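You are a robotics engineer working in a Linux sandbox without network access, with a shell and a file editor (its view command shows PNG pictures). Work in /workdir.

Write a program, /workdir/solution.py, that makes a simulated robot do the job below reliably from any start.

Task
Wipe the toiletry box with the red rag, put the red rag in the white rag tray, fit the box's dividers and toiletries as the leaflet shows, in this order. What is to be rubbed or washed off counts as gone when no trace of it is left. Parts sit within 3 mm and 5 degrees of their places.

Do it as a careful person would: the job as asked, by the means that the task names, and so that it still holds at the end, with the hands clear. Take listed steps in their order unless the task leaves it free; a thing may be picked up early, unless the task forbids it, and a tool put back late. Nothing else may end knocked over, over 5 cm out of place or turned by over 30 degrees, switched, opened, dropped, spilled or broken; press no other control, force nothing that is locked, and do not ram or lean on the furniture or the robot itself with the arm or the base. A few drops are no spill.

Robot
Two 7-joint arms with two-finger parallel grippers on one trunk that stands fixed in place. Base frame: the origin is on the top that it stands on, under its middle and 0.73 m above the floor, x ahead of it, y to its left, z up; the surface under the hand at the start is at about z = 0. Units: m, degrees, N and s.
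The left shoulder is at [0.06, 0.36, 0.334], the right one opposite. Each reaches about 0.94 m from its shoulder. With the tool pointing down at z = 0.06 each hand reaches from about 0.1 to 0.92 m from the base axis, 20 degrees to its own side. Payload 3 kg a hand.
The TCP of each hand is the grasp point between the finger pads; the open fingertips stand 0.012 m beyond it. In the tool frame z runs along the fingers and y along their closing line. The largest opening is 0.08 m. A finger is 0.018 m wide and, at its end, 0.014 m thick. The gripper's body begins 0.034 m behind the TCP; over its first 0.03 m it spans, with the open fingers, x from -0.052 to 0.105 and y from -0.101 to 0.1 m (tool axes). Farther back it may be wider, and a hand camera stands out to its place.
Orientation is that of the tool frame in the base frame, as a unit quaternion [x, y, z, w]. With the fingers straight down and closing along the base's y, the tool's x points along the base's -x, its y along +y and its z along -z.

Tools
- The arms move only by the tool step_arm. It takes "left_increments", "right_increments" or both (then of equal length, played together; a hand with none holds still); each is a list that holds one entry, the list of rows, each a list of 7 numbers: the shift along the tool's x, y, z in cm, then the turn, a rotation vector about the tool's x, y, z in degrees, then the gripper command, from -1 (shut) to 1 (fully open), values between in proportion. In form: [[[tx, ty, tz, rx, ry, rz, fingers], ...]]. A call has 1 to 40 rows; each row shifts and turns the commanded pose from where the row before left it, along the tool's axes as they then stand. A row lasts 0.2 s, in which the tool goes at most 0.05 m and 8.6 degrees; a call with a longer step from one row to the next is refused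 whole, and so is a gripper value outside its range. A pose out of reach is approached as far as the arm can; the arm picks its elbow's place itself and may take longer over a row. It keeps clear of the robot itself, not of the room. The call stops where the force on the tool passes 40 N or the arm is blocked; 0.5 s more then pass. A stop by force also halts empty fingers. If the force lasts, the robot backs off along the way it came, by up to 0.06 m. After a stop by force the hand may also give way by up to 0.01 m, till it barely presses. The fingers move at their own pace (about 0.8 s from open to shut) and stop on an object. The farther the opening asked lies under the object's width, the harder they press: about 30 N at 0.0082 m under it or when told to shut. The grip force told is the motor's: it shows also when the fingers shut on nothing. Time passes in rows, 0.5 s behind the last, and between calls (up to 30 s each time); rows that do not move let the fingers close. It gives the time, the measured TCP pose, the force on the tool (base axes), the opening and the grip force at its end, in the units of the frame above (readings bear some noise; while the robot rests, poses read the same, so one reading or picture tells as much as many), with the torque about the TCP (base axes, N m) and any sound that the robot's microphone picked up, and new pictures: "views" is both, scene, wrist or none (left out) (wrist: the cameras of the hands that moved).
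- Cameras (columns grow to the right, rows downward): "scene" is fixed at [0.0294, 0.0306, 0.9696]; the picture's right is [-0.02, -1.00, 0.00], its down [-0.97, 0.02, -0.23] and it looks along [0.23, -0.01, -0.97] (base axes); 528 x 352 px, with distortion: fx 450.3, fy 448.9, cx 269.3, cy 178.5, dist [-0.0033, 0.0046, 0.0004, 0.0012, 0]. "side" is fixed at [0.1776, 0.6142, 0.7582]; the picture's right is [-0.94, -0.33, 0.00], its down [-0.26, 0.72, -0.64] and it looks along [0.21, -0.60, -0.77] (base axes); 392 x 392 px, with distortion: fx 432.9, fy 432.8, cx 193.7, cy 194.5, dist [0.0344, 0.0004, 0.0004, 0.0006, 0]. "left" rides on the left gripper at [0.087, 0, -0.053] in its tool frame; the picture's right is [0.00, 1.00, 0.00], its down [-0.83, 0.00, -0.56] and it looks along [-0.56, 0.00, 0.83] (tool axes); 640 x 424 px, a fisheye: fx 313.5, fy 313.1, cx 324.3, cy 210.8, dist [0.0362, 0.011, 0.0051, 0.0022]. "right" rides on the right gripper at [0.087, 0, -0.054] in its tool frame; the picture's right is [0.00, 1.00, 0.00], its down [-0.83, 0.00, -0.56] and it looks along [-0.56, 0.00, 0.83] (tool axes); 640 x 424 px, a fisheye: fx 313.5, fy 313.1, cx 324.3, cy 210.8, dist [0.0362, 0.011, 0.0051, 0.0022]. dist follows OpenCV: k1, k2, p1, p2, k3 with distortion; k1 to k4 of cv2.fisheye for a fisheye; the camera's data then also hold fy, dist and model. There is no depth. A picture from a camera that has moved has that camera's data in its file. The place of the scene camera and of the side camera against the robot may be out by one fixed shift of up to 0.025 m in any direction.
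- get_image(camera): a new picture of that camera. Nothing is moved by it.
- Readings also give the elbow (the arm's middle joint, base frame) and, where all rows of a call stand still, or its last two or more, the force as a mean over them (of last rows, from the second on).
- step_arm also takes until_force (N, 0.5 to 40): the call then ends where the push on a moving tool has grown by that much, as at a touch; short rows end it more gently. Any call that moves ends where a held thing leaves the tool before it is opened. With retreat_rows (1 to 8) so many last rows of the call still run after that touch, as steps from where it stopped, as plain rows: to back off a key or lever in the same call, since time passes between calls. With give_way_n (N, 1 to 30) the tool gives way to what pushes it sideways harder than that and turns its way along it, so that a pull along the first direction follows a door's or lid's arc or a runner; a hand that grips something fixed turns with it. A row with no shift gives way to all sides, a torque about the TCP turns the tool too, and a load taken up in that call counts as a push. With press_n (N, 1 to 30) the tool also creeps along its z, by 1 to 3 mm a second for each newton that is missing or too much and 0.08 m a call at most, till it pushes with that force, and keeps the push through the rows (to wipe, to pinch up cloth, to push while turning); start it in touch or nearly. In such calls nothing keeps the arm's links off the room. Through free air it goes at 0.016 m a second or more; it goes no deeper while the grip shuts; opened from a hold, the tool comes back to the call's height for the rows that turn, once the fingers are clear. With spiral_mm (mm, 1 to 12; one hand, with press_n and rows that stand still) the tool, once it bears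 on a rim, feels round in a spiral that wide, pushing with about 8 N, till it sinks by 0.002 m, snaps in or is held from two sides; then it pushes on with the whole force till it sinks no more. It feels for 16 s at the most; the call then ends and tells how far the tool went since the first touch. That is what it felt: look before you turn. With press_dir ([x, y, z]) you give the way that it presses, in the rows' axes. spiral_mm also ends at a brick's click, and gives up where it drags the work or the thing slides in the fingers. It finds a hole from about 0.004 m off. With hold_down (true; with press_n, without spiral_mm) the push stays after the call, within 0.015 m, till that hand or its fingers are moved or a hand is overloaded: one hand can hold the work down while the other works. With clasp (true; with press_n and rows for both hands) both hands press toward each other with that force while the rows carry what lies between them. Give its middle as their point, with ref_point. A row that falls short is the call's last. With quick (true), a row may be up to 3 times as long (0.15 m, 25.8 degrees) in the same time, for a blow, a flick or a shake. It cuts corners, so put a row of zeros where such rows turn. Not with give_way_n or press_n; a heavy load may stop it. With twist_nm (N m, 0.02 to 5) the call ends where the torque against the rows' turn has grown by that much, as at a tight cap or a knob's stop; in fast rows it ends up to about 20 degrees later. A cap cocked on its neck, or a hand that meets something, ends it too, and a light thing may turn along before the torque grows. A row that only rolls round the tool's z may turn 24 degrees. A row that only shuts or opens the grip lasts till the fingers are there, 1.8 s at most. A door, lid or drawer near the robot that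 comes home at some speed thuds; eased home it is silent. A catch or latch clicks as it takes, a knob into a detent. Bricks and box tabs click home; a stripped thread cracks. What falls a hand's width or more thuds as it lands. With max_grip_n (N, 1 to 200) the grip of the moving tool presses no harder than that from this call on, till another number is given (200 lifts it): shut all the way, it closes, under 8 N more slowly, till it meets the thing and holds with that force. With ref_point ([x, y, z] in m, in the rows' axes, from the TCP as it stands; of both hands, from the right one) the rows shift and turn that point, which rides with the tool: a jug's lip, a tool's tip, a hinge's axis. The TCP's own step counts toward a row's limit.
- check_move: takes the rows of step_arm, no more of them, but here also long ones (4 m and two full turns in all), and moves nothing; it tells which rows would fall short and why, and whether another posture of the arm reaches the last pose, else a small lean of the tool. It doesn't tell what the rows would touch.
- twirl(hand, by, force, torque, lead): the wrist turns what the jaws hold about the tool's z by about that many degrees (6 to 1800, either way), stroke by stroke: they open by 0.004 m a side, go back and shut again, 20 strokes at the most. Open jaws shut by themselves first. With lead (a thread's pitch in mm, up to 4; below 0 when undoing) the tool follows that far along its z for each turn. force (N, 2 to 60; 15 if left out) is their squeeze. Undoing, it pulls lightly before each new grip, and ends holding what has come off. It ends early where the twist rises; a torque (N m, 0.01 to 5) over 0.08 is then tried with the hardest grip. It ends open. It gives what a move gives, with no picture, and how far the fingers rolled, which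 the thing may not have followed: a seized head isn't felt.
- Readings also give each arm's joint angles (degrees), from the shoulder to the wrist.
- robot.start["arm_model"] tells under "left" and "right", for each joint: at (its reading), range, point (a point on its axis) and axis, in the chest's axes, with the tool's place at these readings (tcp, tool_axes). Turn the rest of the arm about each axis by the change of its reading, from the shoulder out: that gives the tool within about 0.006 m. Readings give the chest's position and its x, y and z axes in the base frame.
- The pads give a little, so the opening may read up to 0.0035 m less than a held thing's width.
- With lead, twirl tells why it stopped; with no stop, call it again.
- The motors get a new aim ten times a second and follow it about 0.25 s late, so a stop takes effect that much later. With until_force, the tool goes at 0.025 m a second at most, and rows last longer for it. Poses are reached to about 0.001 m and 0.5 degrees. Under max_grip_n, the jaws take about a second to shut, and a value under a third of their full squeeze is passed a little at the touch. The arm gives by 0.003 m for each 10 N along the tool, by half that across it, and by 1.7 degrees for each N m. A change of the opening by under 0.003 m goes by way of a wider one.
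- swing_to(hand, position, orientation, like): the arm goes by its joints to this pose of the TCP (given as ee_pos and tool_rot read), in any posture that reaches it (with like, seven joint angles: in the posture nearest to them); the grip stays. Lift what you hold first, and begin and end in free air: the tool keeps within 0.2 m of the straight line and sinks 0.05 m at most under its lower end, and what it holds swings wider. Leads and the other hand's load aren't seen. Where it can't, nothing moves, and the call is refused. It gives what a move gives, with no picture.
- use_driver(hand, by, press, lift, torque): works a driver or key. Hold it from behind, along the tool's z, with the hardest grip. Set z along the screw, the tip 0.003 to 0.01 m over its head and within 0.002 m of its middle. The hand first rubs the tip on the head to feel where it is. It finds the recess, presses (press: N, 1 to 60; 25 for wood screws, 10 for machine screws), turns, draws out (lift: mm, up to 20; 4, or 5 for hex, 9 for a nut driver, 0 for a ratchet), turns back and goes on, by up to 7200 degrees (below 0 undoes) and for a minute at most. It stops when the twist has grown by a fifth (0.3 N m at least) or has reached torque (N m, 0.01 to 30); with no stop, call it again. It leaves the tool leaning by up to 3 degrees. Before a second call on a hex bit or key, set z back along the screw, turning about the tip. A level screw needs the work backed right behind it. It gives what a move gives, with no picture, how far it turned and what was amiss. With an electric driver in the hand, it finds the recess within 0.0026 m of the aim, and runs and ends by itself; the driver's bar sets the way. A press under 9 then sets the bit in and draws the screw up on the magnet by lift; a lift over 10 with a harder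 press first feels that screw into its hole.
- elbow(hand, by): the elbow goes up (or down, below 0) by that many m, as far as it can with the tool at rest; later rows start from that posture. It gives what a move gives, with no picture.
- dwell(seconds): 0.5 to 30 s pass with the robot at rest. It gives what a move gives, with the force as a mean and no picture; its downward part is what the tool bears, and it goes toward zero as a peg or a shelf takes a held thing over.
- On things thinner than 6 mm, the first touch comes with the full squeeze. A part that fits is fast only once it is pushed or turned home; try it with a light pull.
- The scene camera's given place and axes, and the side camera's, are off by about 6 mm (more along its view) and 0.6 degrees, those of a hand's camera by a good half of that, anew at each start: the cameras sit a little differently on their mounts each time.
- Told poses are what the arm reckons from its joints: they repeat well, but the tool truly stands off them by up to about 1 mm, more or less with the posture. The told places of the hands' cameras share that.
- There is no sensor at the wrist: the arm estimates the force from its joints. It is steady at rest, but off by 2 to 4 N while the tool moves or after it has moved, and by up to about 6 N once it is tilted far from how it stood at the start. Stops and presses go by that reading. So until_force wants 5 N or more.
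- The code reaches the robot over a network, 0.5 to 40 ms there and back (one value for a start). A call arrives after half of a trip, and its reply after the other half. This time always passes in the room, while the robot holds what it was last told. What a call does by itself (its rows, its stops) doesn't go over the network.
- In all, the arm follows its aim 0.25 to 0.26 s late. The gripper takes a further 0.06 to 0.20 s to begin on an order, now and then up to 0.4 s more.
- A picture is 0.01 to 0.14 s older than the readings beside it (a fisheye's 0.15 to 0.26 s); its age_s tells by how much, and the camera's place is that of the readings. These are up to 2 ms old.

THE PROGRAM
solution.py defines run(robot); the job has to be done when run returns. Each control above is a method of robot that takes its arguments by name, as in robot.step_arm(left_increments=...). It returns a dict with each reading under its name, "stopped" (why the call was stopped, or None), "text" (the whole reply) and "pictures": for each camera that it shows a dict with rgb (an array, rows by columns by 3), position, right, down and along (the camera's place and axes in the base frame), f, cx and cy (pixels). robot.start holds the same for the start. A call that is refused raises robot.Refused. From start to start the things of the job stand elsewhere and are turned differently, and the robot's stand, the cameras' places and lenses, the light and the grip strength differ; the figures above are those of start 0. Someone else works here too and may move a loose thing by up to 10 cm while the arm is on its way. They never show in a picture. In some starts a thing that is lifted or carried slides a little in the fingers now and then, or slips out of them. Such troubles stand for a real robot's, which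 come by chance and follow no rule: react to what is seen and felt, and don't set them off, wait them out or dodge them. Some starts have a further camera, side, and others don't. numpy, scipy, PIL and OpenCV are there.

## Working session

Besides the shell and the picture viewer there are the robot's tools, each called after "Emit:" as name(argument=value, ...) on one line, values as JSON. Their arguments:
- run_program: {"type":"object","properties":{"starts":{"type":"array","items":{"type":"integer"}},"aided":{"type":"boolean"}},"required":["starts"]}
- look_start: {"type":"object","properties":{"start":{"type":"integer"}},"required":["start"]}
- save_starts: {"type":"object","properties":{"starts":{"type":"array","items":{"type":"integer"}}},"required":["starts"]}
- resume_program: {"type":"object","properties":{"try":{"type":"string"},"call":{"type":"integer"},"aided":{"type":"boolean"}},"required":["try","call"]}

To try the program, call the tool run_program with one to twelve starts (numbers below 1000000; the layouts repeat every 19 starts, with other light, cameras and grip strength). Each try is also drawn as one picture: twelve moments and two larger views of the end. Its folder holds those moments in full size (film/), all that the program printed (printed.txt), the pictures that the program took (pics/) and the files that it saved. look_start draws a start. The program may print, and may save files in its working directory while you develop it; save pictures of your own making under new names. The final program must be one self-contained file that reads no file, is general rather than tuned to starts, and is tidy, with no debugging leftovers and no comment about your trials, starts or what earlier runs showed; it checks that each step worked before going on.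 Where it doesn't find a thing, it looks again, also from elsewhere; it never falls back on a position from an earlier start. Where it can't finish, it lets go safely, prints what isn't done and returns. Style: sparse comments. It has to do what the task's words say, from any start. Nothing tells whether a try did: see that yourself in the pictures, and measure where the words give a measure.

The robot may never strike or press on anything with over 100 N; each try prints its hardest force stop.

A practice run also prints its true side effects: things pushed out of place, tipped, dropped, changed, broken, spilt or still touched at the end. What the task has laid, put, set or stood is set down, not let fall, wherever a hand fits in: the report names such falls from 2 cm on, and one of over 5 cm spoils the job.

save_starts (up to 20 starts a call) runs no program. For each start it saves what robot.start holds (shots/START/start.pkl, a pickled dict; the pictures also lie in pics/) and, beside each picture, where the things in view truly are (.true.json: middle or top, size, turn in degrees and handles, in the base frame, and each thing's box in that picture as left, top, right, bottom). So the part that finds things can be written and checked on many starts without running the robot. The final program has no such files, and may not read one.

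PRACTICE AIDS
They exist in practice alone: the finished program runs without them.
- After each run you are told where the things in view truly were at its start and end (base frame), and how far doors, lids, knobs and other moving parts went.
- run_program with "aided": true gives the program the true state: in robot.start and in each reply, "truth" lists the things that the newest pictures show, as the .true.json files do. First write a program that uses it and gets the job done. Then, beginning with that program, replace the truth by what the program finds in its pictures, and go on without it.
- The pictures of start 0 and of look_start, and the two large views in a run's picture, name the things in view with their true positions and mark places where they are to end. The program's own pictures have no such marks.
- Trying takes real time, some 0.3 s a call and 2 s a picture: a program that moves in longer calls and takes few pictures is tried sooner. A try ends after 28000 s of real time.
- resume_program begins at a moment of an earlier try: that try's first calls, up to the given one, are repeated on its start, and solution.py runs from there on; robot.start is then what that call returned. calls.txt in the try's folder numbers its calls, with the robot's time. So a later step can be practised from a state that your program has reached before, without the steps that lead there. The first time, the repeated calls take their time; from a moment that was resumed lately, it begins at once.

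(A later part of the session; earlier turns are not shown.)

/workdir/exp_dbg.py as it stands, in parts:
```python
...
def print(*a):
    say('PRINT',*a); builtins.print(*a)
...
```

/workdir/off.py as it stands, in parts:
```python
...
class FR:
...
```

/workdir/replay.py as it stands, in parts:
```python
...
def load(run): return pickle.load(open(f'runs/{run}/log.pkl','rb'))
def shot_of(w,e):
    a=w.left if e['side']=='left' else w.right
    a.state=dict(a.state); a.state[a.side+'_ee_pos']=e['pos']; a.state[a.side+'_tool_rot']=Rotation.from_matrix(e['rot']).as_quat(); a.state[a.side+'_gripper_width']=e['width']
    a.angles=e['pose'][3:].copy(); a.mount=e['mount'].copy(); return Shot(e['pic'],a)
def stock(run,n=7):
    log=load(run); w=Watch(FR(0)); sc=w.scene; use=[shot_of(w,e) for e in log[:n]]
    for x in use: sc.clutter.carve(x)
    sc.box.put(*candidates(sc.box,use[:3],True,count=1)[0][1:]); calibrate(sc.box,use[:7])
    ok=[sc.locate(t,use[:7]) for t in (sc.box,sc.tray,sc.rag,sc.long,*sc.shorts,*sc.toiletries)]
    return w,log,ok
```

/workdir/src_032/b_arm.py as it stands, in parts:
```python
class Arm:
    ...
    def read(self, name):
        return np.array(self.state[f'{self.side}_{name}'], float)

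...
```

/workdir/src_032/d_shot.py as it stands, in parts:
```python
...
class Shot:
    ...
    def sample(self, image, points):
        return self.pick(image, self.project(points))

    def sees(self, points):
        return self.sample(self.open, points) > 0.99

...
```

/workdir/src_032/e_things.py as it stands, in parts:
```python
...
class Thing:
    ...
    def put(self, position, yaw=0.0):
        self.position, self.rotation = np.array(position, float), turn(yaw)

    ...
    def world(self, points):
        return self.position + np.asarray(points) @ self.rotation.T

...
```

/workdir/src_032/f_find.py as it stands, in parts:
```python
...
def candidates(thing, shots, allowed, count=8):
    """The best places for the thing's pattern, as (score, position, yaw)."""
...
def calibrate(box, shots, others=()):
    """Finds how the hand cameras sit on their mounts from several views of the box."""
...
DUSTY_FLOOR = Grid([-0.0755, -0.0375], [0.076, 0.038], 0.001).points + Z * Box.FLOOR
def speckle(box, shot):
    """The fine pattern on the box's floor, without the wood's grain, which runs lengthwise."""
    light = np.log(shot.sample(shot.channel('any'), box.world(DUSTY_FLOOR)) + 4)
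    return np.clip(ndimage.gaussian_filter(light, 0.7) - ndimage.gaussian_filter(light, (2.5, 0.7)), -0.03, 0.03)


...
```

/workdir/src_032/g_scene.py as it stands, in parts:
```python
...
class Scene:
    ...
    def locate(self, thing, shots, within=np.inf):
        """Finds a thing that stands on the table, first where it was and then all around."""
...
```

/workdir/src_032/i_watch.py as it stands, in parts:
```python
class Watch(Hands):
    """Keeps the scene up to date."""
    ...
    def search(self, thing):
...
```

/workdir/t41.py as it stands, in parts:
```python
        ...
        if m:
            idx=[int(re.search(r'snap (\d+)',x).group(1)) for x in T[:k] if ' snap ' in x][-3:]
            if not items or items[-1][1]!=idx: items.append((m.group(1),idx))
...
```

```bash
cd /workdir; grep -n "def speckle" -B6 -A22 src/f_find.py; grep -n "dust" src/*.py; cat showlog.py replay.py t31.py; cat exp_dbg.py
```

```text
230-        shot.place()
231-
232-
233-DUSTY_FLOOR = Grid([-0.0755, -0.0375], [0.076, 0.038], 0.001).points + Z * Box.FLOOR
234-
235-
236:def speckle(box, shot):
237-    """The fine pattern on the box's floor, without the wood's grain, which runs lengthwise."""
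238-    light = np.log(shot.sample(shot.channel('any'), box.world(DUSTY_FLOOR)) + 4)
239-    return np.clip(ndimage.gaussian_filter(light, 0.7) - ndimage.gaussian_filter(light, (2.5, 0.7)), -0.03, 0.03)
240-
241-
242-def grain(shot):
243-    """Stripes, outlines and cross edges, each freed of the lighting."""
244-    light, slopes = np.log(shot.channel('any') + 6), []
245-    for blur, order, window in (((1.5, 0.8), (0, 1), (4, 2.5)), ((1.2, 2.5), (1, 0), (12, 3))):
246-        slope = ndimage.gaussian_filter(light, blur, order=order)
247-        slopes.append(slope / (np.sqrt(ndimage.gaussian_filter(slope ** 2, window)) + 0.012))
248-    return np.dstack([slopes[0], abs(slopes[0]), abs(slopes[1])])
249-
250-
251-class Seat:
252-    """How a divider sat in the fingers when it was taken, and how its upper edge looked then."""
253-    DROPS = np.arange(-0.005, 0.0255, 0.001)
254-    PIVOTS = np.r_[-39:-12:3, -12:13, 15:40:3]
255-
256-    def __init__(self, part, shot):
257-        self.part, self.shot, self.position, self.rotation = part, shot, part.position, part.rotation
258-        self.tcp, eye = part.local(shot.tcp), part.local(shot.origin)
src/g_scene.py:77:        self.clutter, self.dust, self.holder = Clutter(), None, {}
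src/i_watch.py:35:        self.scene.dust = np.mean([speckle(box, view) * view.sees(box.world(DUSTY_FLOOR)) for view in views], 0)
src/j_wipe.py:96:    def dust_left(self, arm):
src/j_wipe.py:97:        """The most dust in any part of the floor, as a share of what was there at first."""
src/j_wipe.py:102:                before, now = (v.reshape(4, 38, 2, 38) for v in (self.scene.dust, speckle(box, shot)))
src/j_wipe.py:112:        # A round after the last one that shows dust takes off what is too faint to see.
src/j_wipe.py:118:            clean = self.dust_left(watch.other(arm)) < 0.2
src/j_wipe.py:122:        raise Failure('dust is left in the box')
import sys,pickle,cv2,numpy as np
log=pickle.load(open(sys.argv[1]+'/log.pkl','rb')); sc=float(sys.argv[2]) if len(sys.argv)>2 else .66
if len(sys.argv)>3: log=[log[int(i)] for i in sys.argv[3:]]
cols=max(1,int(1.99/sc+.01)); ims=[]
for e in log:
    im=cv2.resize(e['pic']['rgb'][:,:,::-1],None,fx=sc,fy=sc,interpolation=cv2.INTER_AREA if sc<1 else cv2.INTER_CUBIC); cv2.putText(im,str(e['name']),(4,14),0,.5,(0,255,255),1); ims.append(im)
while len(ims)%cols: ims.append(ims[0]*0)
cv2.imwrite('v/m.png',np.vstack([np.hstack(ims[i:i+cols]) for i in range(0,len(ims),cols)]))
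# scene from a run's first pictures
from off import *
from t2 import tru
import glob
def load(run): return pickle.load(open(f'runs/{run}/log.pkl','rb'))
def shot_of(w,e):
    a=w.left if e['side']=='left' else w.right
    a.state=dict(a.state); a.state[a.side+'_ee_pos']=e['pos']; a.state[a.side+'_tool_rot']=Rotation.from_matrix(e['rot']).as_quat(); a.state[a.side+'_gripper_width']=e['width']
    a.angles=e['pose'][3:].copy(); a.mount=e['mount'].copy(); return Shot(e['pic'],a)
def stock(run,n=7):
    log=load(run); w=Watch(FR(0)); sc=w.scene; use=[shot_of(w,e) for e in log[:n]]
    for x in use: sc.clutter.carve(x)
    sc.box.put(*candidates(sc.box,use[:3],True,count=1)[0][1:]); calibrate(sc.box,use[:7])
    ok=[sc.locate(t,use[:7]) for t in (sc.box,sc.tray,sc.rag,sc.long,*sc.shorts,*sc.toiletries)]
    return w,log,ok
from t12 import *
def rebuild(run,i,upto=None):
    w,log,ok=stock(run); sc=w.scene
    for e in log[7:i+1]: sc.clutter.carve(shot_of(w,e))
    for t in (sc.box,*sc.parts):
        if t.name in log[i]['belief']: t.position,t.rotation=log[i]['belief'][t.name]
    return w,sc,log
if __name__=='__main__':
    w,sc,log=rebuild(sys.argv[1],int(sys.argv[2])); part=sc.parts[int(sys.argv[3])]; part.in_holder=False
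    pickle.dump(sc,open('v/sc.pkl','wb'))
    emulate(w,part)

import pickle, time, traceback, builtins
np.set_printoptions(suppress=True,linewidth=200,precision=2)
LOG=[]; TXT=[]
def say(*a):
    TXT.append(' '.join(str(x) for x in a))
def print(*a):
    say('PRINT',*a); builtins.print(*a)
def snap(self,arm):
    import sys
    r=self.robot.get_image(camera=arm.side); pic=r['pictures'][arm.side]
    f=sys._getframe(1); tag=f.f_code.co_name+'<'+f.f_back.f_code.co_name
    sc=self.scene
    LOG.append(dict(name=len(LOG),tag=tag,side=arm.side,pic=pic,truth=r.get('truth'),pose=arm.pose,pos=arm.position,rot=arm.rotation,width=arm.width,mount=arm.mount.copy(),clock=arm.state['clock'],
        load=arm.load.name if arm.load else None,belief={t.name:(t.position.copy(),t.rotation.copy()) for t in sc.solids()}))
    say('t%.0f'%arm.state['clock'],'snap',len(LOG)-1,tag,arm.side,np.round(arm.pose[:3]*1e3,1),np.round(arm.pose[3:],1),'w%.1f'%(arm.width*1e3),
        'HELD '+arm.load.name+' '+cmp(arm.load) if isinstance(arm.load,Thing) else '')
    shot=Shot(pic,arm); self.scene.clutter.carve(shot); return shot
Hands.snap=snap
_play=Arm.play
def play(self,rows,**o):
    s=_play(self,rows,**o)
    snd=[l[:120] for l in self.state['text'].split('\n') if 'sound' in l or 'heard' in l or 'microph' in l]
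    if s or o or snd: say('t%.0f'%self.state['clock'],'  play',self.side,len(rows),{k:v for k,v in o.items() if k!='press_dir'},np.round(self.position*1e3,1),'F',self.read('force'),'w%.1f'%(self.width*1e3),(s or '')[:90],*snd)
    return s
Arm.play=play
def can_follow(self,way):
    poses = between([self.pose, *way], 0.12, 30.0)
    try: reply = self.robot.check_move(**{f'{self.side}_increments': [self.rows(poses)]})
    except self.robot.Refused as e:
        say('   check refused',e); return False
    if f'{self.side} hand would fall short' in reply['text']:
        say('   check',self.side,self.pose.round(2),way[-1].round(2),reply['text'][:260]); return False
    return True
Arm.can_follow=can_follow
def tr(name,near=None):
    c=[t for t in LOG[-1]['truth'] or [] if t['name'] in name and 'centre' in t]
    if near is not None: c.sort(key=lambda t:np.linalg.norm(np.array(t['centre'])-near))
    return c[0] if c else None
def cen(t): return t.world(Z*t.blocks[-1][1][2]/2 if not isinstance(t,Box) else Z*.04)
def cmp(t):
    o=tr(t.name,t.position)
    if o is None: return '-'
    return 'err %s yaw %.1f tilt %s/%.0f'%(np.round((cen(t)-o['centre'])*1e3,1),wrap(t.yaw-o['yaw'],t.symmetry if not t.is_round else 1e-9),o.get('tilt'),np.degrees(np.arccos(min(1,t.rotation[2,2]))))
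def logged(cls,name,after=None):
    f=getattr(cls,name)
    def g(self,*a,**k):
        r=f(self,*a,**k); say('    ',name,*[getattr(x,'name','') for x in a],'->',r if isinstance(r,(bool,float,np.bool_,np.floating)) else '',after(self,*a) if after else ''); return r
    setattr(cls,name,g)
logged(Scene,'confirm',lambda s,t,*a:cmp(t)); logged(Scene,'locate',lambda s,t,*a:cmp(t) if isinstance(t,Thing) and t.position is not None and t is not s.tray else '')
logged(Wiping,'dust_left'); logged(Wiping,'is_stowed'); logged(Fitting,'push_home'); logged(Fitting,'slide_down'); logged(Mover,'put_away'); logged(Mover,'set_aside'); logged(Watch,'look_around')
logged(Scene,'locate_fallen',lambda s,t,*a:cmp(t)+' at %s'%(t.world(t.middle)*1e3).round()); logged(Rescue,'take_over'); logged(Rescue,'lay_out'); logged(Watch,'examine'); logged(Mover,'nudge'); logged(Hands,'park',lambda s,a:'%s %s'%(a.side,a.read('joint angles')))
_grasp=Mover.grasp
def grasp(self,part,hold):
    say('     grasp',part.name,hold.arm.side,(hold.pose[:3]*1e3).round(),hold.pose[3:].round(),'grip',(hold.grip.pose[:3]*1e3).round(),hold.grip.pose[3:].round(),'w',hold.grip.width)
    try: return _grasp(self,part,hold)
    finally: say('     width %.1f'%(hold.arm.width*1e3),'F',hold.arm.read('force'))
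Mover.grasp=grasp
logged(Seat,'update',lambda s,shot:cmp(s.part)+' off %s'%((s.part.local(shot.tcp)-s.tcp)*1e3).round(1))
def off_place(self,arm,p):
    o=tr(p.name); b=tr('toiletry box'); pos=self.scene.box.local(p.position)-self.places[p][0]
    return 'seen off %s e%.2f'%((pos*1e3).round(1),self.error(p))+(' true off %s yaw %.1f'%(((np.array(o['centre'])-b['centre'])@turn(b['yaw'])-self.places[p][0])[:2]*1e3,wrap(o['yaw']-b['yaw'],90)) if o and b else '')
logged(Fitting,'inspect',off_place)
_fit=Fitting.fit
def fit_(self,part):
    say('=====',part.name); return _fit(self,part)
Fitting.fit=fit_
_run=run
def run(robot):
    try: _run(robot)
    except Exception as e:
        say(traceback.format_exc()); builtins.print(repr(e))
    builtins.print('clock %.0f, %d pictures'%(max(e['clock'] for e in LOG),len(LOG)))
    pickle.dump(LOG,open('log.pkl','wb')); open('trace.txt','w').write('\n'.join(TXT)+'\n')
```

```bash
cd /workdir; grep -E "snap|dust_left" runs/032_start54/trace.txt | cut -c1-150 | head -30; cat > t50.py <<'E'
from replay import *
import sys
run=sys.argv[1]
w,log,ok=stock(run); sc=w.scene; box=sc.box
views=[shot_of(w,e) for e in log[3:7]]
use=[shot_of(w,e) for e in log[:7]]
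calibrate(box,use)
views=use[3:7]
dust=np.mean([speckle(box,v)*v.sees(box.world(DUSTY_FLOOR)) for v in views],0)
def fl(s): return np.dstack([s.sample(s.rgb[...,c].astype(np.float32),box.world(DUSTY_FLOOR)) for c in (2,1,0)])
ims=[]
def add(s,sp,name):
    a=fl(s) if s else np.zeros((152,76,3))
    a=np.clip((a-a.mean((0,1)))*4+128,0,255).astype(np.uint8)
    b=np.clip(sp/0.03*127+128,0,255).astype(np.uint8)
    im=np.hstack([a,np.dstack([b]*3)]).transpose(1,0,2).copy()
    im=cv2.resize(im,None,fx=2.5,fy=2.5,interpolation=cv2.INTER_CUBIC); cv2.putText(im,name,(4,14),0,.5,(0,255,255),1); ims.append(im)
for i,v in enumerate(views): add(v,speckle(box,v),str(3+i))
add(None,dust,'mean')
for e in log[7:]:
    if 'view' in e['tag'] and e['side']=='right' or e['side']=='left' and 0:
        pass
for i in map(int,sys.argv[2:]):
    s=shot_of(w,log[i]); sc.locate(box,[s],0.15)
    sp=speckle(box,s); add(s,sp,str(i))
    b,n=(v.reshape(4,38,2,38) for v in (dust,sp))
    print(i,((b*n).sum((1,3))/(b*b).sum((1,3))).round(2).ravel(),(b*b).mean((1,3)).ravel()**.5*100)
while len(ims)%4: ims.append(ims[0]*0)
cv2.imwrite('v/m.png',np.vstack([np.hstack(ims[i:i+4]) for i in range(0,len(ims),4)]))
E
grep -n "self.rgb\|def channel\|def sample" -A3 src/d_shot.py | head -40; cat off.py | head -30
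```

```text
t7 snap 0 survey<get_ready right [ 402.8 -220.4  357.6] [ 0. 34.  0.] w80.0 
t10 snap 1 survey<get_ready right [341.5  20.  326.7] [ 0. 34.  0.] w80.0 
t16 snap 2 survey<get_ready left [402.  359.8 357.3] [ 0. 34.  0.] w80.0 
t24 snap 3 look_at<calibrate left [226.5  15.3 176.9] [-138.1   34.     0. ] w80.0 
t29 snap 4 look_at<calibrate left [299.4  47.2 227.8] [ 6.9 34.   0. ] w80.0 
t39 snap 5 look_at<calibrate right [223.8  67.7 177. ] [143.9  34.    0. ] w80.0 
t44 snap 6 look_at<calibrate right [298.4  42.3 227.9] [-1.1 34.   0. ] w80.0 
t63 snap 7 look_at<view left [365.1 265.8 205.7] [15. 34.  0.] w80.0 
t84 snap 8 look_at<view right [296.2  27.5 207. ] [-25.  34.   0.] w80.0 
t134 snap 9 look_at<view right [299.3  41.6 206.3] [-6. 34.  0.] w80.0 
     dust_left  -> 0.28208226 
t184 snap 10 look_at<view right [299.3  42.1 207.4] [-6. 34.  0.] w80.0 
     dust_left  -> 0.2754199 
t234 snap 11 look_at<view right [298.5  42.8 206.6] [-6. 34.  0.] w80.0 
     dust_left  -> 0.2845043 
t284 snap 12 look_at<view right [298.   42.3 206.7] [-6.1 34.   0. ] w80.0 
     dust_left  -> 0.27577502 
t335 snap 13 look_at<view right [299.4  41.3 205.9] [-6. 34.  0.] w80.0 
     dust_left  -> 0.2773304 
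t385 snap 14 look_at<view right [298.6  41.9 206.4] [-6. 34.  0.] w80.0 
     dust_left  -> 0.30517143 
t435 snap 15 look_at<view right [299.2  41.8 207. ] [-6. 34.  0.] w80.0 
     dust_left  -> 0.3087152 
t438 snap 16 look_at<view right [457.3 261.5 218.8] [-6. 22.  0.] w80.0 
t464 snap 17 look_at<view left [405.6 235.2 207.2] [-135.1   34.     0. ] w79.5 
76:    def sample(self, image, points):
77-        return self.pick(image, self.project(points))
78-
79-    def sees(self, points):
--
120:        self.rgb, smooth = rgb * gain, smooth * gain
121-        self.light = smooth[..., 1] / 100
122-        self.red, self.blue = np.log(smooth[..., 0] / smooth[..., 1]), np.log(smooth[..., 2] / smooth[..., 1])
123-
124:    def channel(self, name):
125-        if name not in self.channels:
126:            self.channels[name] = cv2.GaussianBlur(self.rgb @ np.float32(CHANNELS[name]), (0, 0), 0.6)
127-        return self.channels[name]
128-
129-    def likeness(self, name):
# offline: scene from the logs, planner checks
import os,sys; os.system('cat src/*.py > t_sol.py')
from data import *
import t_sol as S, time
from t_sol import *
np.set_printoptions(suppress=True,linewidth=220,precision=3)
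class FR:
    class Refused(Exception): pass
    def __init__(s,k): s.start=pickle.load(open(f'shots/{k}/start.pkl','rb'))
def build(s,log):
    w=Watch(FR(s)); sh,arms=shots(log,S); sc=w.scene
    use=[sh[k] for k in 's0 s1 s2 box0 box1 lbox0 lbox1'.split()]
    for x in use: sc.clutter.carve(x)
    sc.box.put(*candidates(sc.box,use[:3],True,count=1)[0][1:]); calibrate(sc.box,use)
    ok=[sc.locate(t,use) for t in (sc.box,sc.tray,sc.rag,sc.long,*sc.shorts,*sc.toiletries)]
    return w,ok
def cmap(sc):
    h=(sc.clutter.shape()*np.arange(1,30)).max(2).astype(float)
    im=cv2.applyColorMap(np.uint8(h*8.5),cv2.COLORMAP_JET); im[h==0]=0
    im=cv2.resize(im,None,fx=3,fy=3,interpolation=cv2.INTER_NEAREST)
    for t in sc.solids():
        for p in t.world(t.surface):
            i,j=((p[:2]-[-.1,-.75])/.01*3+1).astype(int); im[i,j]=255
    for p in sc.rag.cells[::5]:
        i,j=((p[:2]-[-.1,-.75])/.01*3+1).astype(int); im[i,j]=(255,0,255)
    return im[::-1,::-1]
if __name__=='__main__':
    from dbg import sheet
    ims=[];W={}
    for s,log in logs():
```

```bash
cd /workdir; python3 t50.py 032_start54 8 9 10 12 13 14 15
```

```text
8 [0.91 0.82 0.93 0.9  0.94 0.98 0.99 0.96] [1.04  1.027 1.088 1.01  1.083 0.984 1.052 0.955]
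9 [0.03 0.1  0.04 0.08 0.07 0.06 0.28 0.03] [1.04  1.027 1.088 1.01  1.083 0.984 1.052 0.955]
10 [-0.01  0.1   0.03  0.1   0.05  0.03  0.28  0.04] [1.04  1.027 1.088 1.01  1.083 0.984 1.052 0.955]
12 [0.03 0.09 0.03 0.05 0.05 0.04 0.28 0.05] [1.04  1.027 1.088 1.01  1.083 0.984 1.052 0.955]
13 [0.   0.1  0.02 0.11 0.05 0.03 0.28 0.08] [1.04  1.027 1.088 1.01  1.083 0.984 1.052 0.955]
14 [0.   0.12 0.06 0.   0.01 0.02 0.31 0.  ] [1.04  1.027 1.088 1.01  1.083 0.984 1.052 0.955]
15 [0.03 0.13 0.01 0.07 0.03 0.03 0.31 0.08] [1.04  1.027 1.088 1.01  1.083 0.984 1.052 0.955]
```

View /workdir/v/m.png

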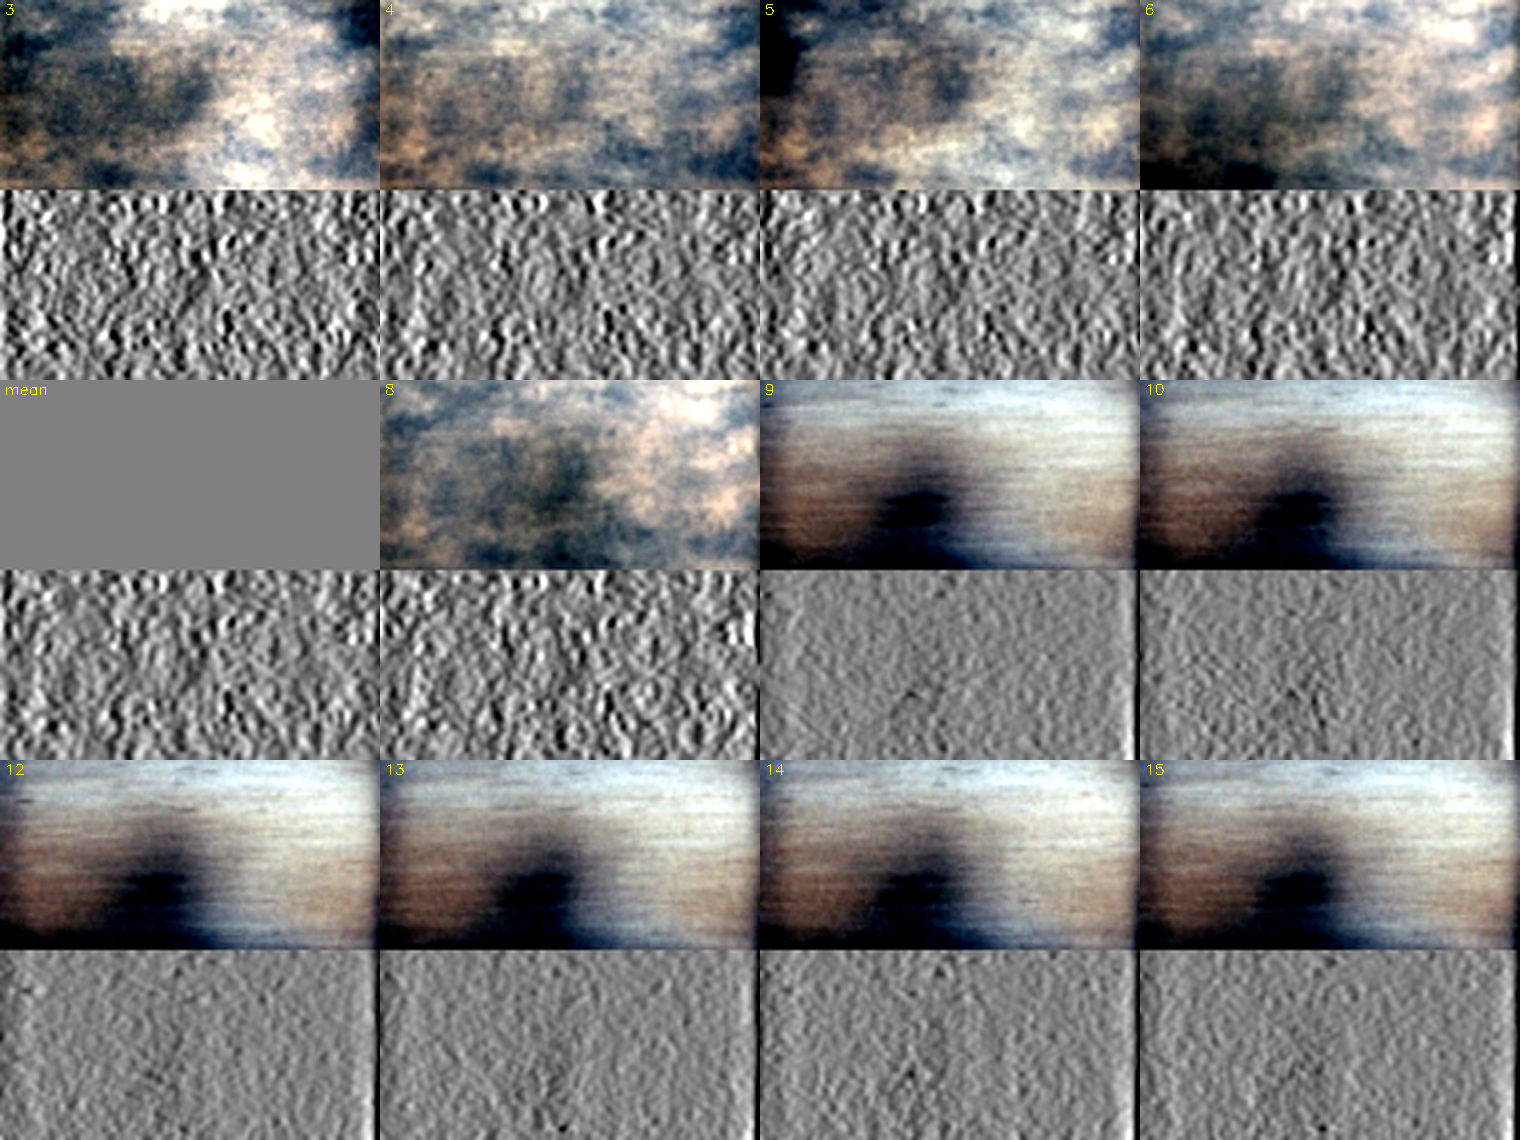

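```bash
cd /workdir; cat > t51.py <<'E'
from replay import *
import sys,re
def sp2(box,shot):
    p=speckle(box,shot); p=p.reshape(152,2,38); return (p-p.mean(2,keepdims=True)).reshape(152,76)
for run in sys.argv[1:]:
    log=load(run); w=Watch(FR(0)); sc=w.scene; box=sc.box
    use=[shot_of(w,e) for e in log[:7]]
    box.put(*candidates(box,use[:3],True,count=1)[0][1:]); calibrate(box,use)
    views=use[3:7]
    L=open(f'runs/{run}/trace.txt').read().split('\n'); idx=[];last=None
    for l in L:
        m=re.search(r'snap (\d+)',l)
        if m: last=int(m.group(1))
        if 'dust_left' in l: idx.append(last)
    idx=[idx[0]-1]+idx
    S=[]
    for i in idx:
        s=shot_of(w,log[i]); S.append(s)
    D=[np.mean([f(box,v)*v.sees(box.world(DUSTY_FLOOR)) for v in views],0) for f in (speckle,sp2)]
    out=[[],[]]
    for s in S:
        sc.locate(box,[s],0.15)
        for k,f in enumerate((speckle,sp2)):
            b,n=(v.reshape(4,38,2,38) for v in (D[k],f(box,s)))
            out[k].append(((b*n).sum((1,3))/(b*b).sum((1,3))).max())
    print(run,np.round(out[0],2),np.round(out[1],2),flush=True)
E
(python3 t51.py 032_start5{4,5,6,7,8,9} > v/a.txt &  python3 t51.py 032_start6{0,1,2,3,4,5} > v/b.txt; wait); cat v/a.txt v/b.txt
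```

```text
032_start54 [0.99 0.28 0.28 0.28 0.28 0.28 0.31 0.31] [0.99 0.08 0.1  0.07 0.05 0.08 0.08 0.09]
032_start55 [1.   0.14 0.13] [1.03 0.11 0.1 ]
032_start56 [1.14 0.08 0.08] [1.1  0.08 0.08]
032_start57 [0.96 0.07 0.1 ] [0.93 0.09 0.09]
032_start58 [1.21 0.08 0.13] [1.2  0.11 0.13]
032_start59 [0.99 0.07 0.05] [0.96 0.11 0.05]
032_start60 [1.05 0.16 0.12] [1.05 0.14 0.07]
032_start61 [0.9  0.73 0.08 0.08] [0.89 0.75 0.07 0.08]
032_start62 [1.05 0.1  0.08] [1.05 0.09 0.08]
032_start63 [0.92 0.09 0.11] [0.88 0.12 0.12]
032_start64 [1.06 0.09 0.07] [1.06 0.08 0.06]
032_start65 [1.01 0.08 0.07] [1.02 0.07 0.09]
```

```bash
cd /workdir; for r in 032_start63 031_start6 031_start25 031_start44; do echo == $r; grep -E "park|=====|grasp|PRINT" runs/$r/trace.txt | cut -c1-140 | tail -22; done; cat exp_g.py; cat src/k_move.py | head -150
```

```text
== 032_start63
===== toner bottle
     park  ->  left [-12.3 -27.8  -8.4 139.4  -6.5  82.9  -7.4]
     park  ->  right [-60.1 -27.4  20.9 138.1   4.8  82.4 -19. ]
     park  ->  left [-12.2 -27.3  -8.6 139.4  -6.2  82.7  -7.7]
     park  ->  right [-64.6 -28.8  24.5 138.5   6.9  82.3 -21.2]
PRINT Trying again: no room for the hand at the toner bottle
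===== toner bottle
PRINT Trying again: no room for the hand at the toner bottle
===== toner bottle
PRINT Trying again: no room for the hand at the toner bottle
===== toner bottle
     park  ->  left [-13.7 -27.8  -7.4 139.7  -6.   82.8  -8. ]
     park  ->  right [-64.7 -28.4  24.8 138.2   6.7  82.4 -20.9]
     park  ->  left [-13.6 -27.3  -7.3 139.5  -5.9  82.4  -8. ]
PRINT Trying again: the hand does not get to the toner bottle
===== toner bottle
     park  ->  right [-35.6 -25.8  -0.9 138.4  -3.5  82.2 -10.2]
PRINT Trying again: no room for the hand at the toner bottle
===== toner bottle
PRINT Trying again: no room for the hand at the toner bottle
PRINT Stopped: too many tries. Not done: fit the toner bottle; check the balm pot; check the lotion bottle
     park  ->  left [-14.9 -27.1  -6.3 139.3  -5.5  82.8  -8.3]
== 031_start6
     park  ->  left [-14.  -27.2  -7.  139.5  -5.7  82.3  -8.1]
     park  ->  right [-35.2 -25.3  -1.2 138.2  -3.4  82.2 -10.5]
     park  ->  left [-12.1 -27.4  -8.7 139.5  -6.4  82.6  -7.9]
===== balm pot
     grasp balm pot right [ 233. -182.   60.] [60. 32. -0.] grip [ 0.  0. 60.] [ 0. 32.  0.] w 0.046
===== toner bottle
     park  ->  right [-27.8 -25.6  -7.4 137.9  -5.6  82.4  -7.8]
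     park  ->  left [-12.5 -27.7  -8.5 139.9  -6.4  82.2  -7.9]
     park  ->  right [-28.  -26.   -7.5 138.3  -5.7  82.3  -7.7]
     grasp toner bottle left [ 181. -290.  120.] [-158.  -10.   -0.] grip [  0.   0. 120.] [ 72. -10.   0.] w 0.021
     park  ->  left [-22.9 -27.2   0.9 139.6  -2.9  82.  -11.3]
== 031_start25
     park  ->  left [-12.4 -27.2  -8.4 139.3  -6.2  82.6  -7.9]
     park  ->  right [-35.6 -26.   -1.  138.6  -3.3  82.1 -10.4]
     park  ->  left [-10.6 -27.2 -10.1 139.4  -6.9  82.6  -7.5]
===== balm pot
     grasp balm pot right [ 232. -182.   60.] [60. 32. -0.] grip [ 0.  0. 60.] [ 0. 32.  0.] w 0.046
     grasp balm pot right [227. 142.  66.] [69. 32.  0.] grip [ 0.  0. 60.] [ 0. 32.  0.] w 0.046
===== toner bottle
     park  ->  right [-27.2 -25.8  -8.4 138.6  -5.9  81.9  -7.8]
     grasp toner bottle left [ 182. -290.  120.] [-151.  -10.   -0.] grip [  0.   0. 120.] [ 81. -10.   0.] w 0.021
     park  ->  left [-22.6 -27.3   0.5 139.8  -3.   82.1 -11. ]
== 031_start44
     park  ->  left [-20.2 -27.   -1.6 139.5  -3.6  82.2 -10.7]
     park  ->  right [-35.4 -25.6  -1.2 138.3  -3.2  82.2 -10.6]
     park  ->  left [-18.2 -27.3  -3.6 140.   -4.3  82.  -10. ]
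     park  ->  right [-26.4 -26.1  -9.1 138.6  -6.2  82.   -7.7]
     park  ->  left [-16.3 -26.6  -4.9 139.2  -5.   82.4  -9.4]
===== balm pot
     grasp balm pot right [ 303. -177.   60.] [30. 20. -0.] grip [ 0.  0. 60.] [ 0. 20.  0.] w 0.046
===== toner bottle
     park  ->  right [-18.  -26.8 -16.2 138.2  -8.9  83.   -4.3]
     grasp toner bottle left [ 182. -290.  119.] [-151.  -10.    0.] grip [  0.   0. 120.] [ 81. -10.   0.] w 0.021
     grasp toner bottle left [290.  68. 126.] [-196.  -10.    0.] grip [  0.   0. 120.] [ 81. -10.   0.] w 0.021
     park  ->  left [-22.6 -26.9   0.6 139.4  -3.   82.4 -10.9]
_init=Job.__init__
def init(self,robot):
    _init(self,robot); self.steps=[self.steps[0],self.steps[6],self.steps[8]]
Job.__init__=init


def pose_for(arm, position, rotation):
    """The pose that brings the arm's load to that place."""
    return arm.unwound(moved(arm.pose, arm.load.place, (position, rotation)))


def own_pose(arm):
    """The hand's pose in the frame of its load."""
    return moved(arm.pose, arm.load.place, OWN_FRAME)


def holds_well(arm, grip):
    return -0.0045 < arm.width - grip.width < 0.002


Hold = namedtuple('Hold', 'arm grip pose')


class Mover:
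    """Picks parts up and sets them down."""
    SPARE, ASTRIDE = 0.018, 0.014

    def __init__(self, watch):
        self.watch, self.scene = watch, watch.scene
        self.hold = self.seat = None

    def rate(self, arm, part, grips, place, spare, skip, least=0.003):
        """The poses of the grips at a place, in all their turns, and the rating of each."""
        poses = arm.unwound(moved(part.turned(np.array([g.pose for g in grips])), OWN_FRAME, place))
        ratings = np.full(poses.shape[:2], -1000.0)
        widths = np.array([g.width for g in grips])
        for width in set(widths):
            chosen = (widths == width)[:, None] & (axes(poses)[..., 2, 2] < -0.28)
            openings = [width + spare] if part.upright else [width + spare, width]
            if chosen.any():
                ratings[chosen] = np.min([self.watch.rating(arm, poses[chosen], opening, [part, *skip], least=least)
                                          for opening in openings], 0)
        return poses, ratings

    def plan(self, part, position, yaw, skip=()):
        """The best hold for taking the part to that place, if there is any."""
        best, choice = -500, None
        for arm in self.watch.arms:
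            takes, take = self.rate(arm, part, part.grips, part.place, self.SPARE, skip)
            leave = self.rate(arm, part, part.grips, (position + Z * part.drop, turn(yaw)), 0.012, skip, 0.001)[1]
            total = take + (leave.max(1) + [g.merit for g in part.grips])[:, None] + 2 * (arm is self.watch.active)
            i, j = np.unravel_index(total.argmax(), total.shape)
            if total[i, j] > best:
                best, choice = total[i, j], Hold(arm, part.grips[i], takes[i, j])
        return choice

    def blockers(self, feasible, thing):
        scene = self.scene
        loose = [t for t in (scene.toiletries if thing.upright else scene.parts[::-1])
                 if t not in scene.fitted and t is not thing and t.upright
                 and (thing.upright or np.linalg.norm(t.position - thing.position) < 0.25)]
        counts = (1, 2, 3) if feasible(loose) else ()
        return next((skip for n in counts for skip in combinations(loose, n) if feasible(skip)), ())

    def make_room(self, feasible, thing):
        """Sets aside what is in the way, or else moves the thing itself. Tells whether anything was done."""
        scene = self.scene
        if any(map(self.set_aside, self.blockers(feasible, thing))):
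            return True
        if thing is scene.box or thing.in_holder or scene.in_box(thing.world(thing.middle)):
            return False
        if thing.upright and thing in scene.toiletries:
            return self.set_aside(thing)
        plan = partial(self.plan_nudge, thing, feasible)
        nudge = plan(())
        return self.nudge(thing, *nudge) if nudge else any(map(self.set_aside, self.blockers(plan, thing)))

    def clear_way(self, feasible, thing):
        """Gets a plan for work at the thing, if need be after a closer look or after making room."""
        result, upright = feasible(()), thing.upright
        if not result:
            self.watch.look_around(thing)
        for _ in range(5):
            result = result or feasible(())
            if result:
                return result
            if not self.make_room(feasible, thing) or thing.upright != upright:
                break
        raise Trouble(f'no room for the hand at the {thing.name}')

    def ways_out(self, part, skip):
        """The shifts that a part has room for, the shortest first."""
        points = part.world(part.surface)
        least = min(self.scene.gap(points, [part], table=False).min(), 0.005) - 0.003
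        for length, way in product((0.04, 0.08, 0.13, 0.19), ring(1, 12) @ turn(part.bearing).T):
            swept = points + np.arange(0, length + 0.02, 0.01)[:, None, None] * way
            if self.scene.gap(swept, [part, *skip], table=False).min() > least:
                yield length * way

    def touches(self, part, way):
        """Groups of spots for the fingertips, and whether they are behind an end of the part or on top of it."""
        points, level = part.world(part.surface), turn(part.bearing)
        sense = way @ level @ X
        if isinstance(part, Divider) and not part.upright and part.top > 0.012 and abs(sense) > 0.99:
            end = part.world(line(0 * Z, Z * part.height, 4) - X * sense * part.reach) - 0.018 * way - Z * 0.005
            yield np.vstack([np.maximum(end + level @ Y * y, [-1, -1, 0.002]) for y in (-0.009, 0, 0.009)]), True
        # Pressing on a part that lies on the holder would take the holder along.
        if not self.scene.on_holder(part):
            spots = part.world(part.spine)
            spots[:, 2] = [points[np.linalg.norm((points - spot)[:, :2], axis=1) < 0.018, 2].max() for spot in spots]
            yield spots, False

    def best_nudge(self, part, spots, behind, travel, skip):
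        leans = (0, 0), (14, 0), (-14, 0), (28, 0), (-28, 0), (0, 12), (0, -12)
        poses = [pose_at(spot, part.bearing + twist, *lean)
                 for spot, twist, lean in product(spots, range(0, 360, 90 if part.is_round or behind else 30), leans)]
        poses = np.array([shifted(pose, Z * tip_depth(pose)) for pose in poses])
        # A round part rolls away unless it lies between the fingertips or is drawn lengthwise.
        along = turn(part.bearing) @ X
        if part.is_round and abs(unit(travel) @ along) < 0.99:
            poses = poses[(abs(axes(poses)[:, :, 1] @ along) < 0.5) & (poses[:, 5] == 0)]
        costs = 0.1 * abs(poses[:, 4:]).sum(1) + 100 * np.linalg.norm(poses[:, :3] - spots.mean(0), axis=1)
        best, nudge = -500, None
        for arm in self.watch.arms:
            starts, ratings = arm.unwound(poses), np.full(len(poses), 100.0)
            for share in np.linspace(0, 1, 6):
                if (free := ratings > 0).any():
                    ratings[free] = np.minimum(ratings[free], self.watch.rating(
                        arm, shifted(starts[free], share * travel), self.ASTRIDE * part.is_round,
                        skip if behind and not share else [part, *skip], least=0.002 if behind else 0.005))
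            if (ratings - costs).max() > best:
                best, nudge = (ratings - costs).max(), (arm, starts[(ratings - costs).argmax()], travel, behind)
        return nudge

    def plan_nudge(self, part, feasible, skip):
        """A way to slide the part with the fingertips to where the work is feasible."""
        for shift in self.ways_out(part, skip):
            nudges = (self.best_nudge(part, spots, behind, shift + 0.007 * behind * unit(shift), skip)
                      for spots, behind in self.touches(part, unit(shift)))
            if nudge := next(filter(None, nudges), None):
                before, part.position = part.place, part.position + shift
                if nudge[-1] and not self.scene.on_holder(part):
                    part.lie_flat()
                helps, (part.position, part.rotation) = feasible(skip), before
                if helps:
                    return nudge

    def nudge(self, part, arm, pose, travel, behind):
        watch, arm.opening = self.watch, self.ASTRIDE * part.is_round
        if watch.reaches(arm, pose, 0.06):
            arm.refused.append(pose)
            part.put(part.world(part.middle) * [1, 1, 0] + travel)
            watch.dropped = part
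            if watch.lower(arm, shifted(pose, Z * 0.006), 8) < 0.003:
```

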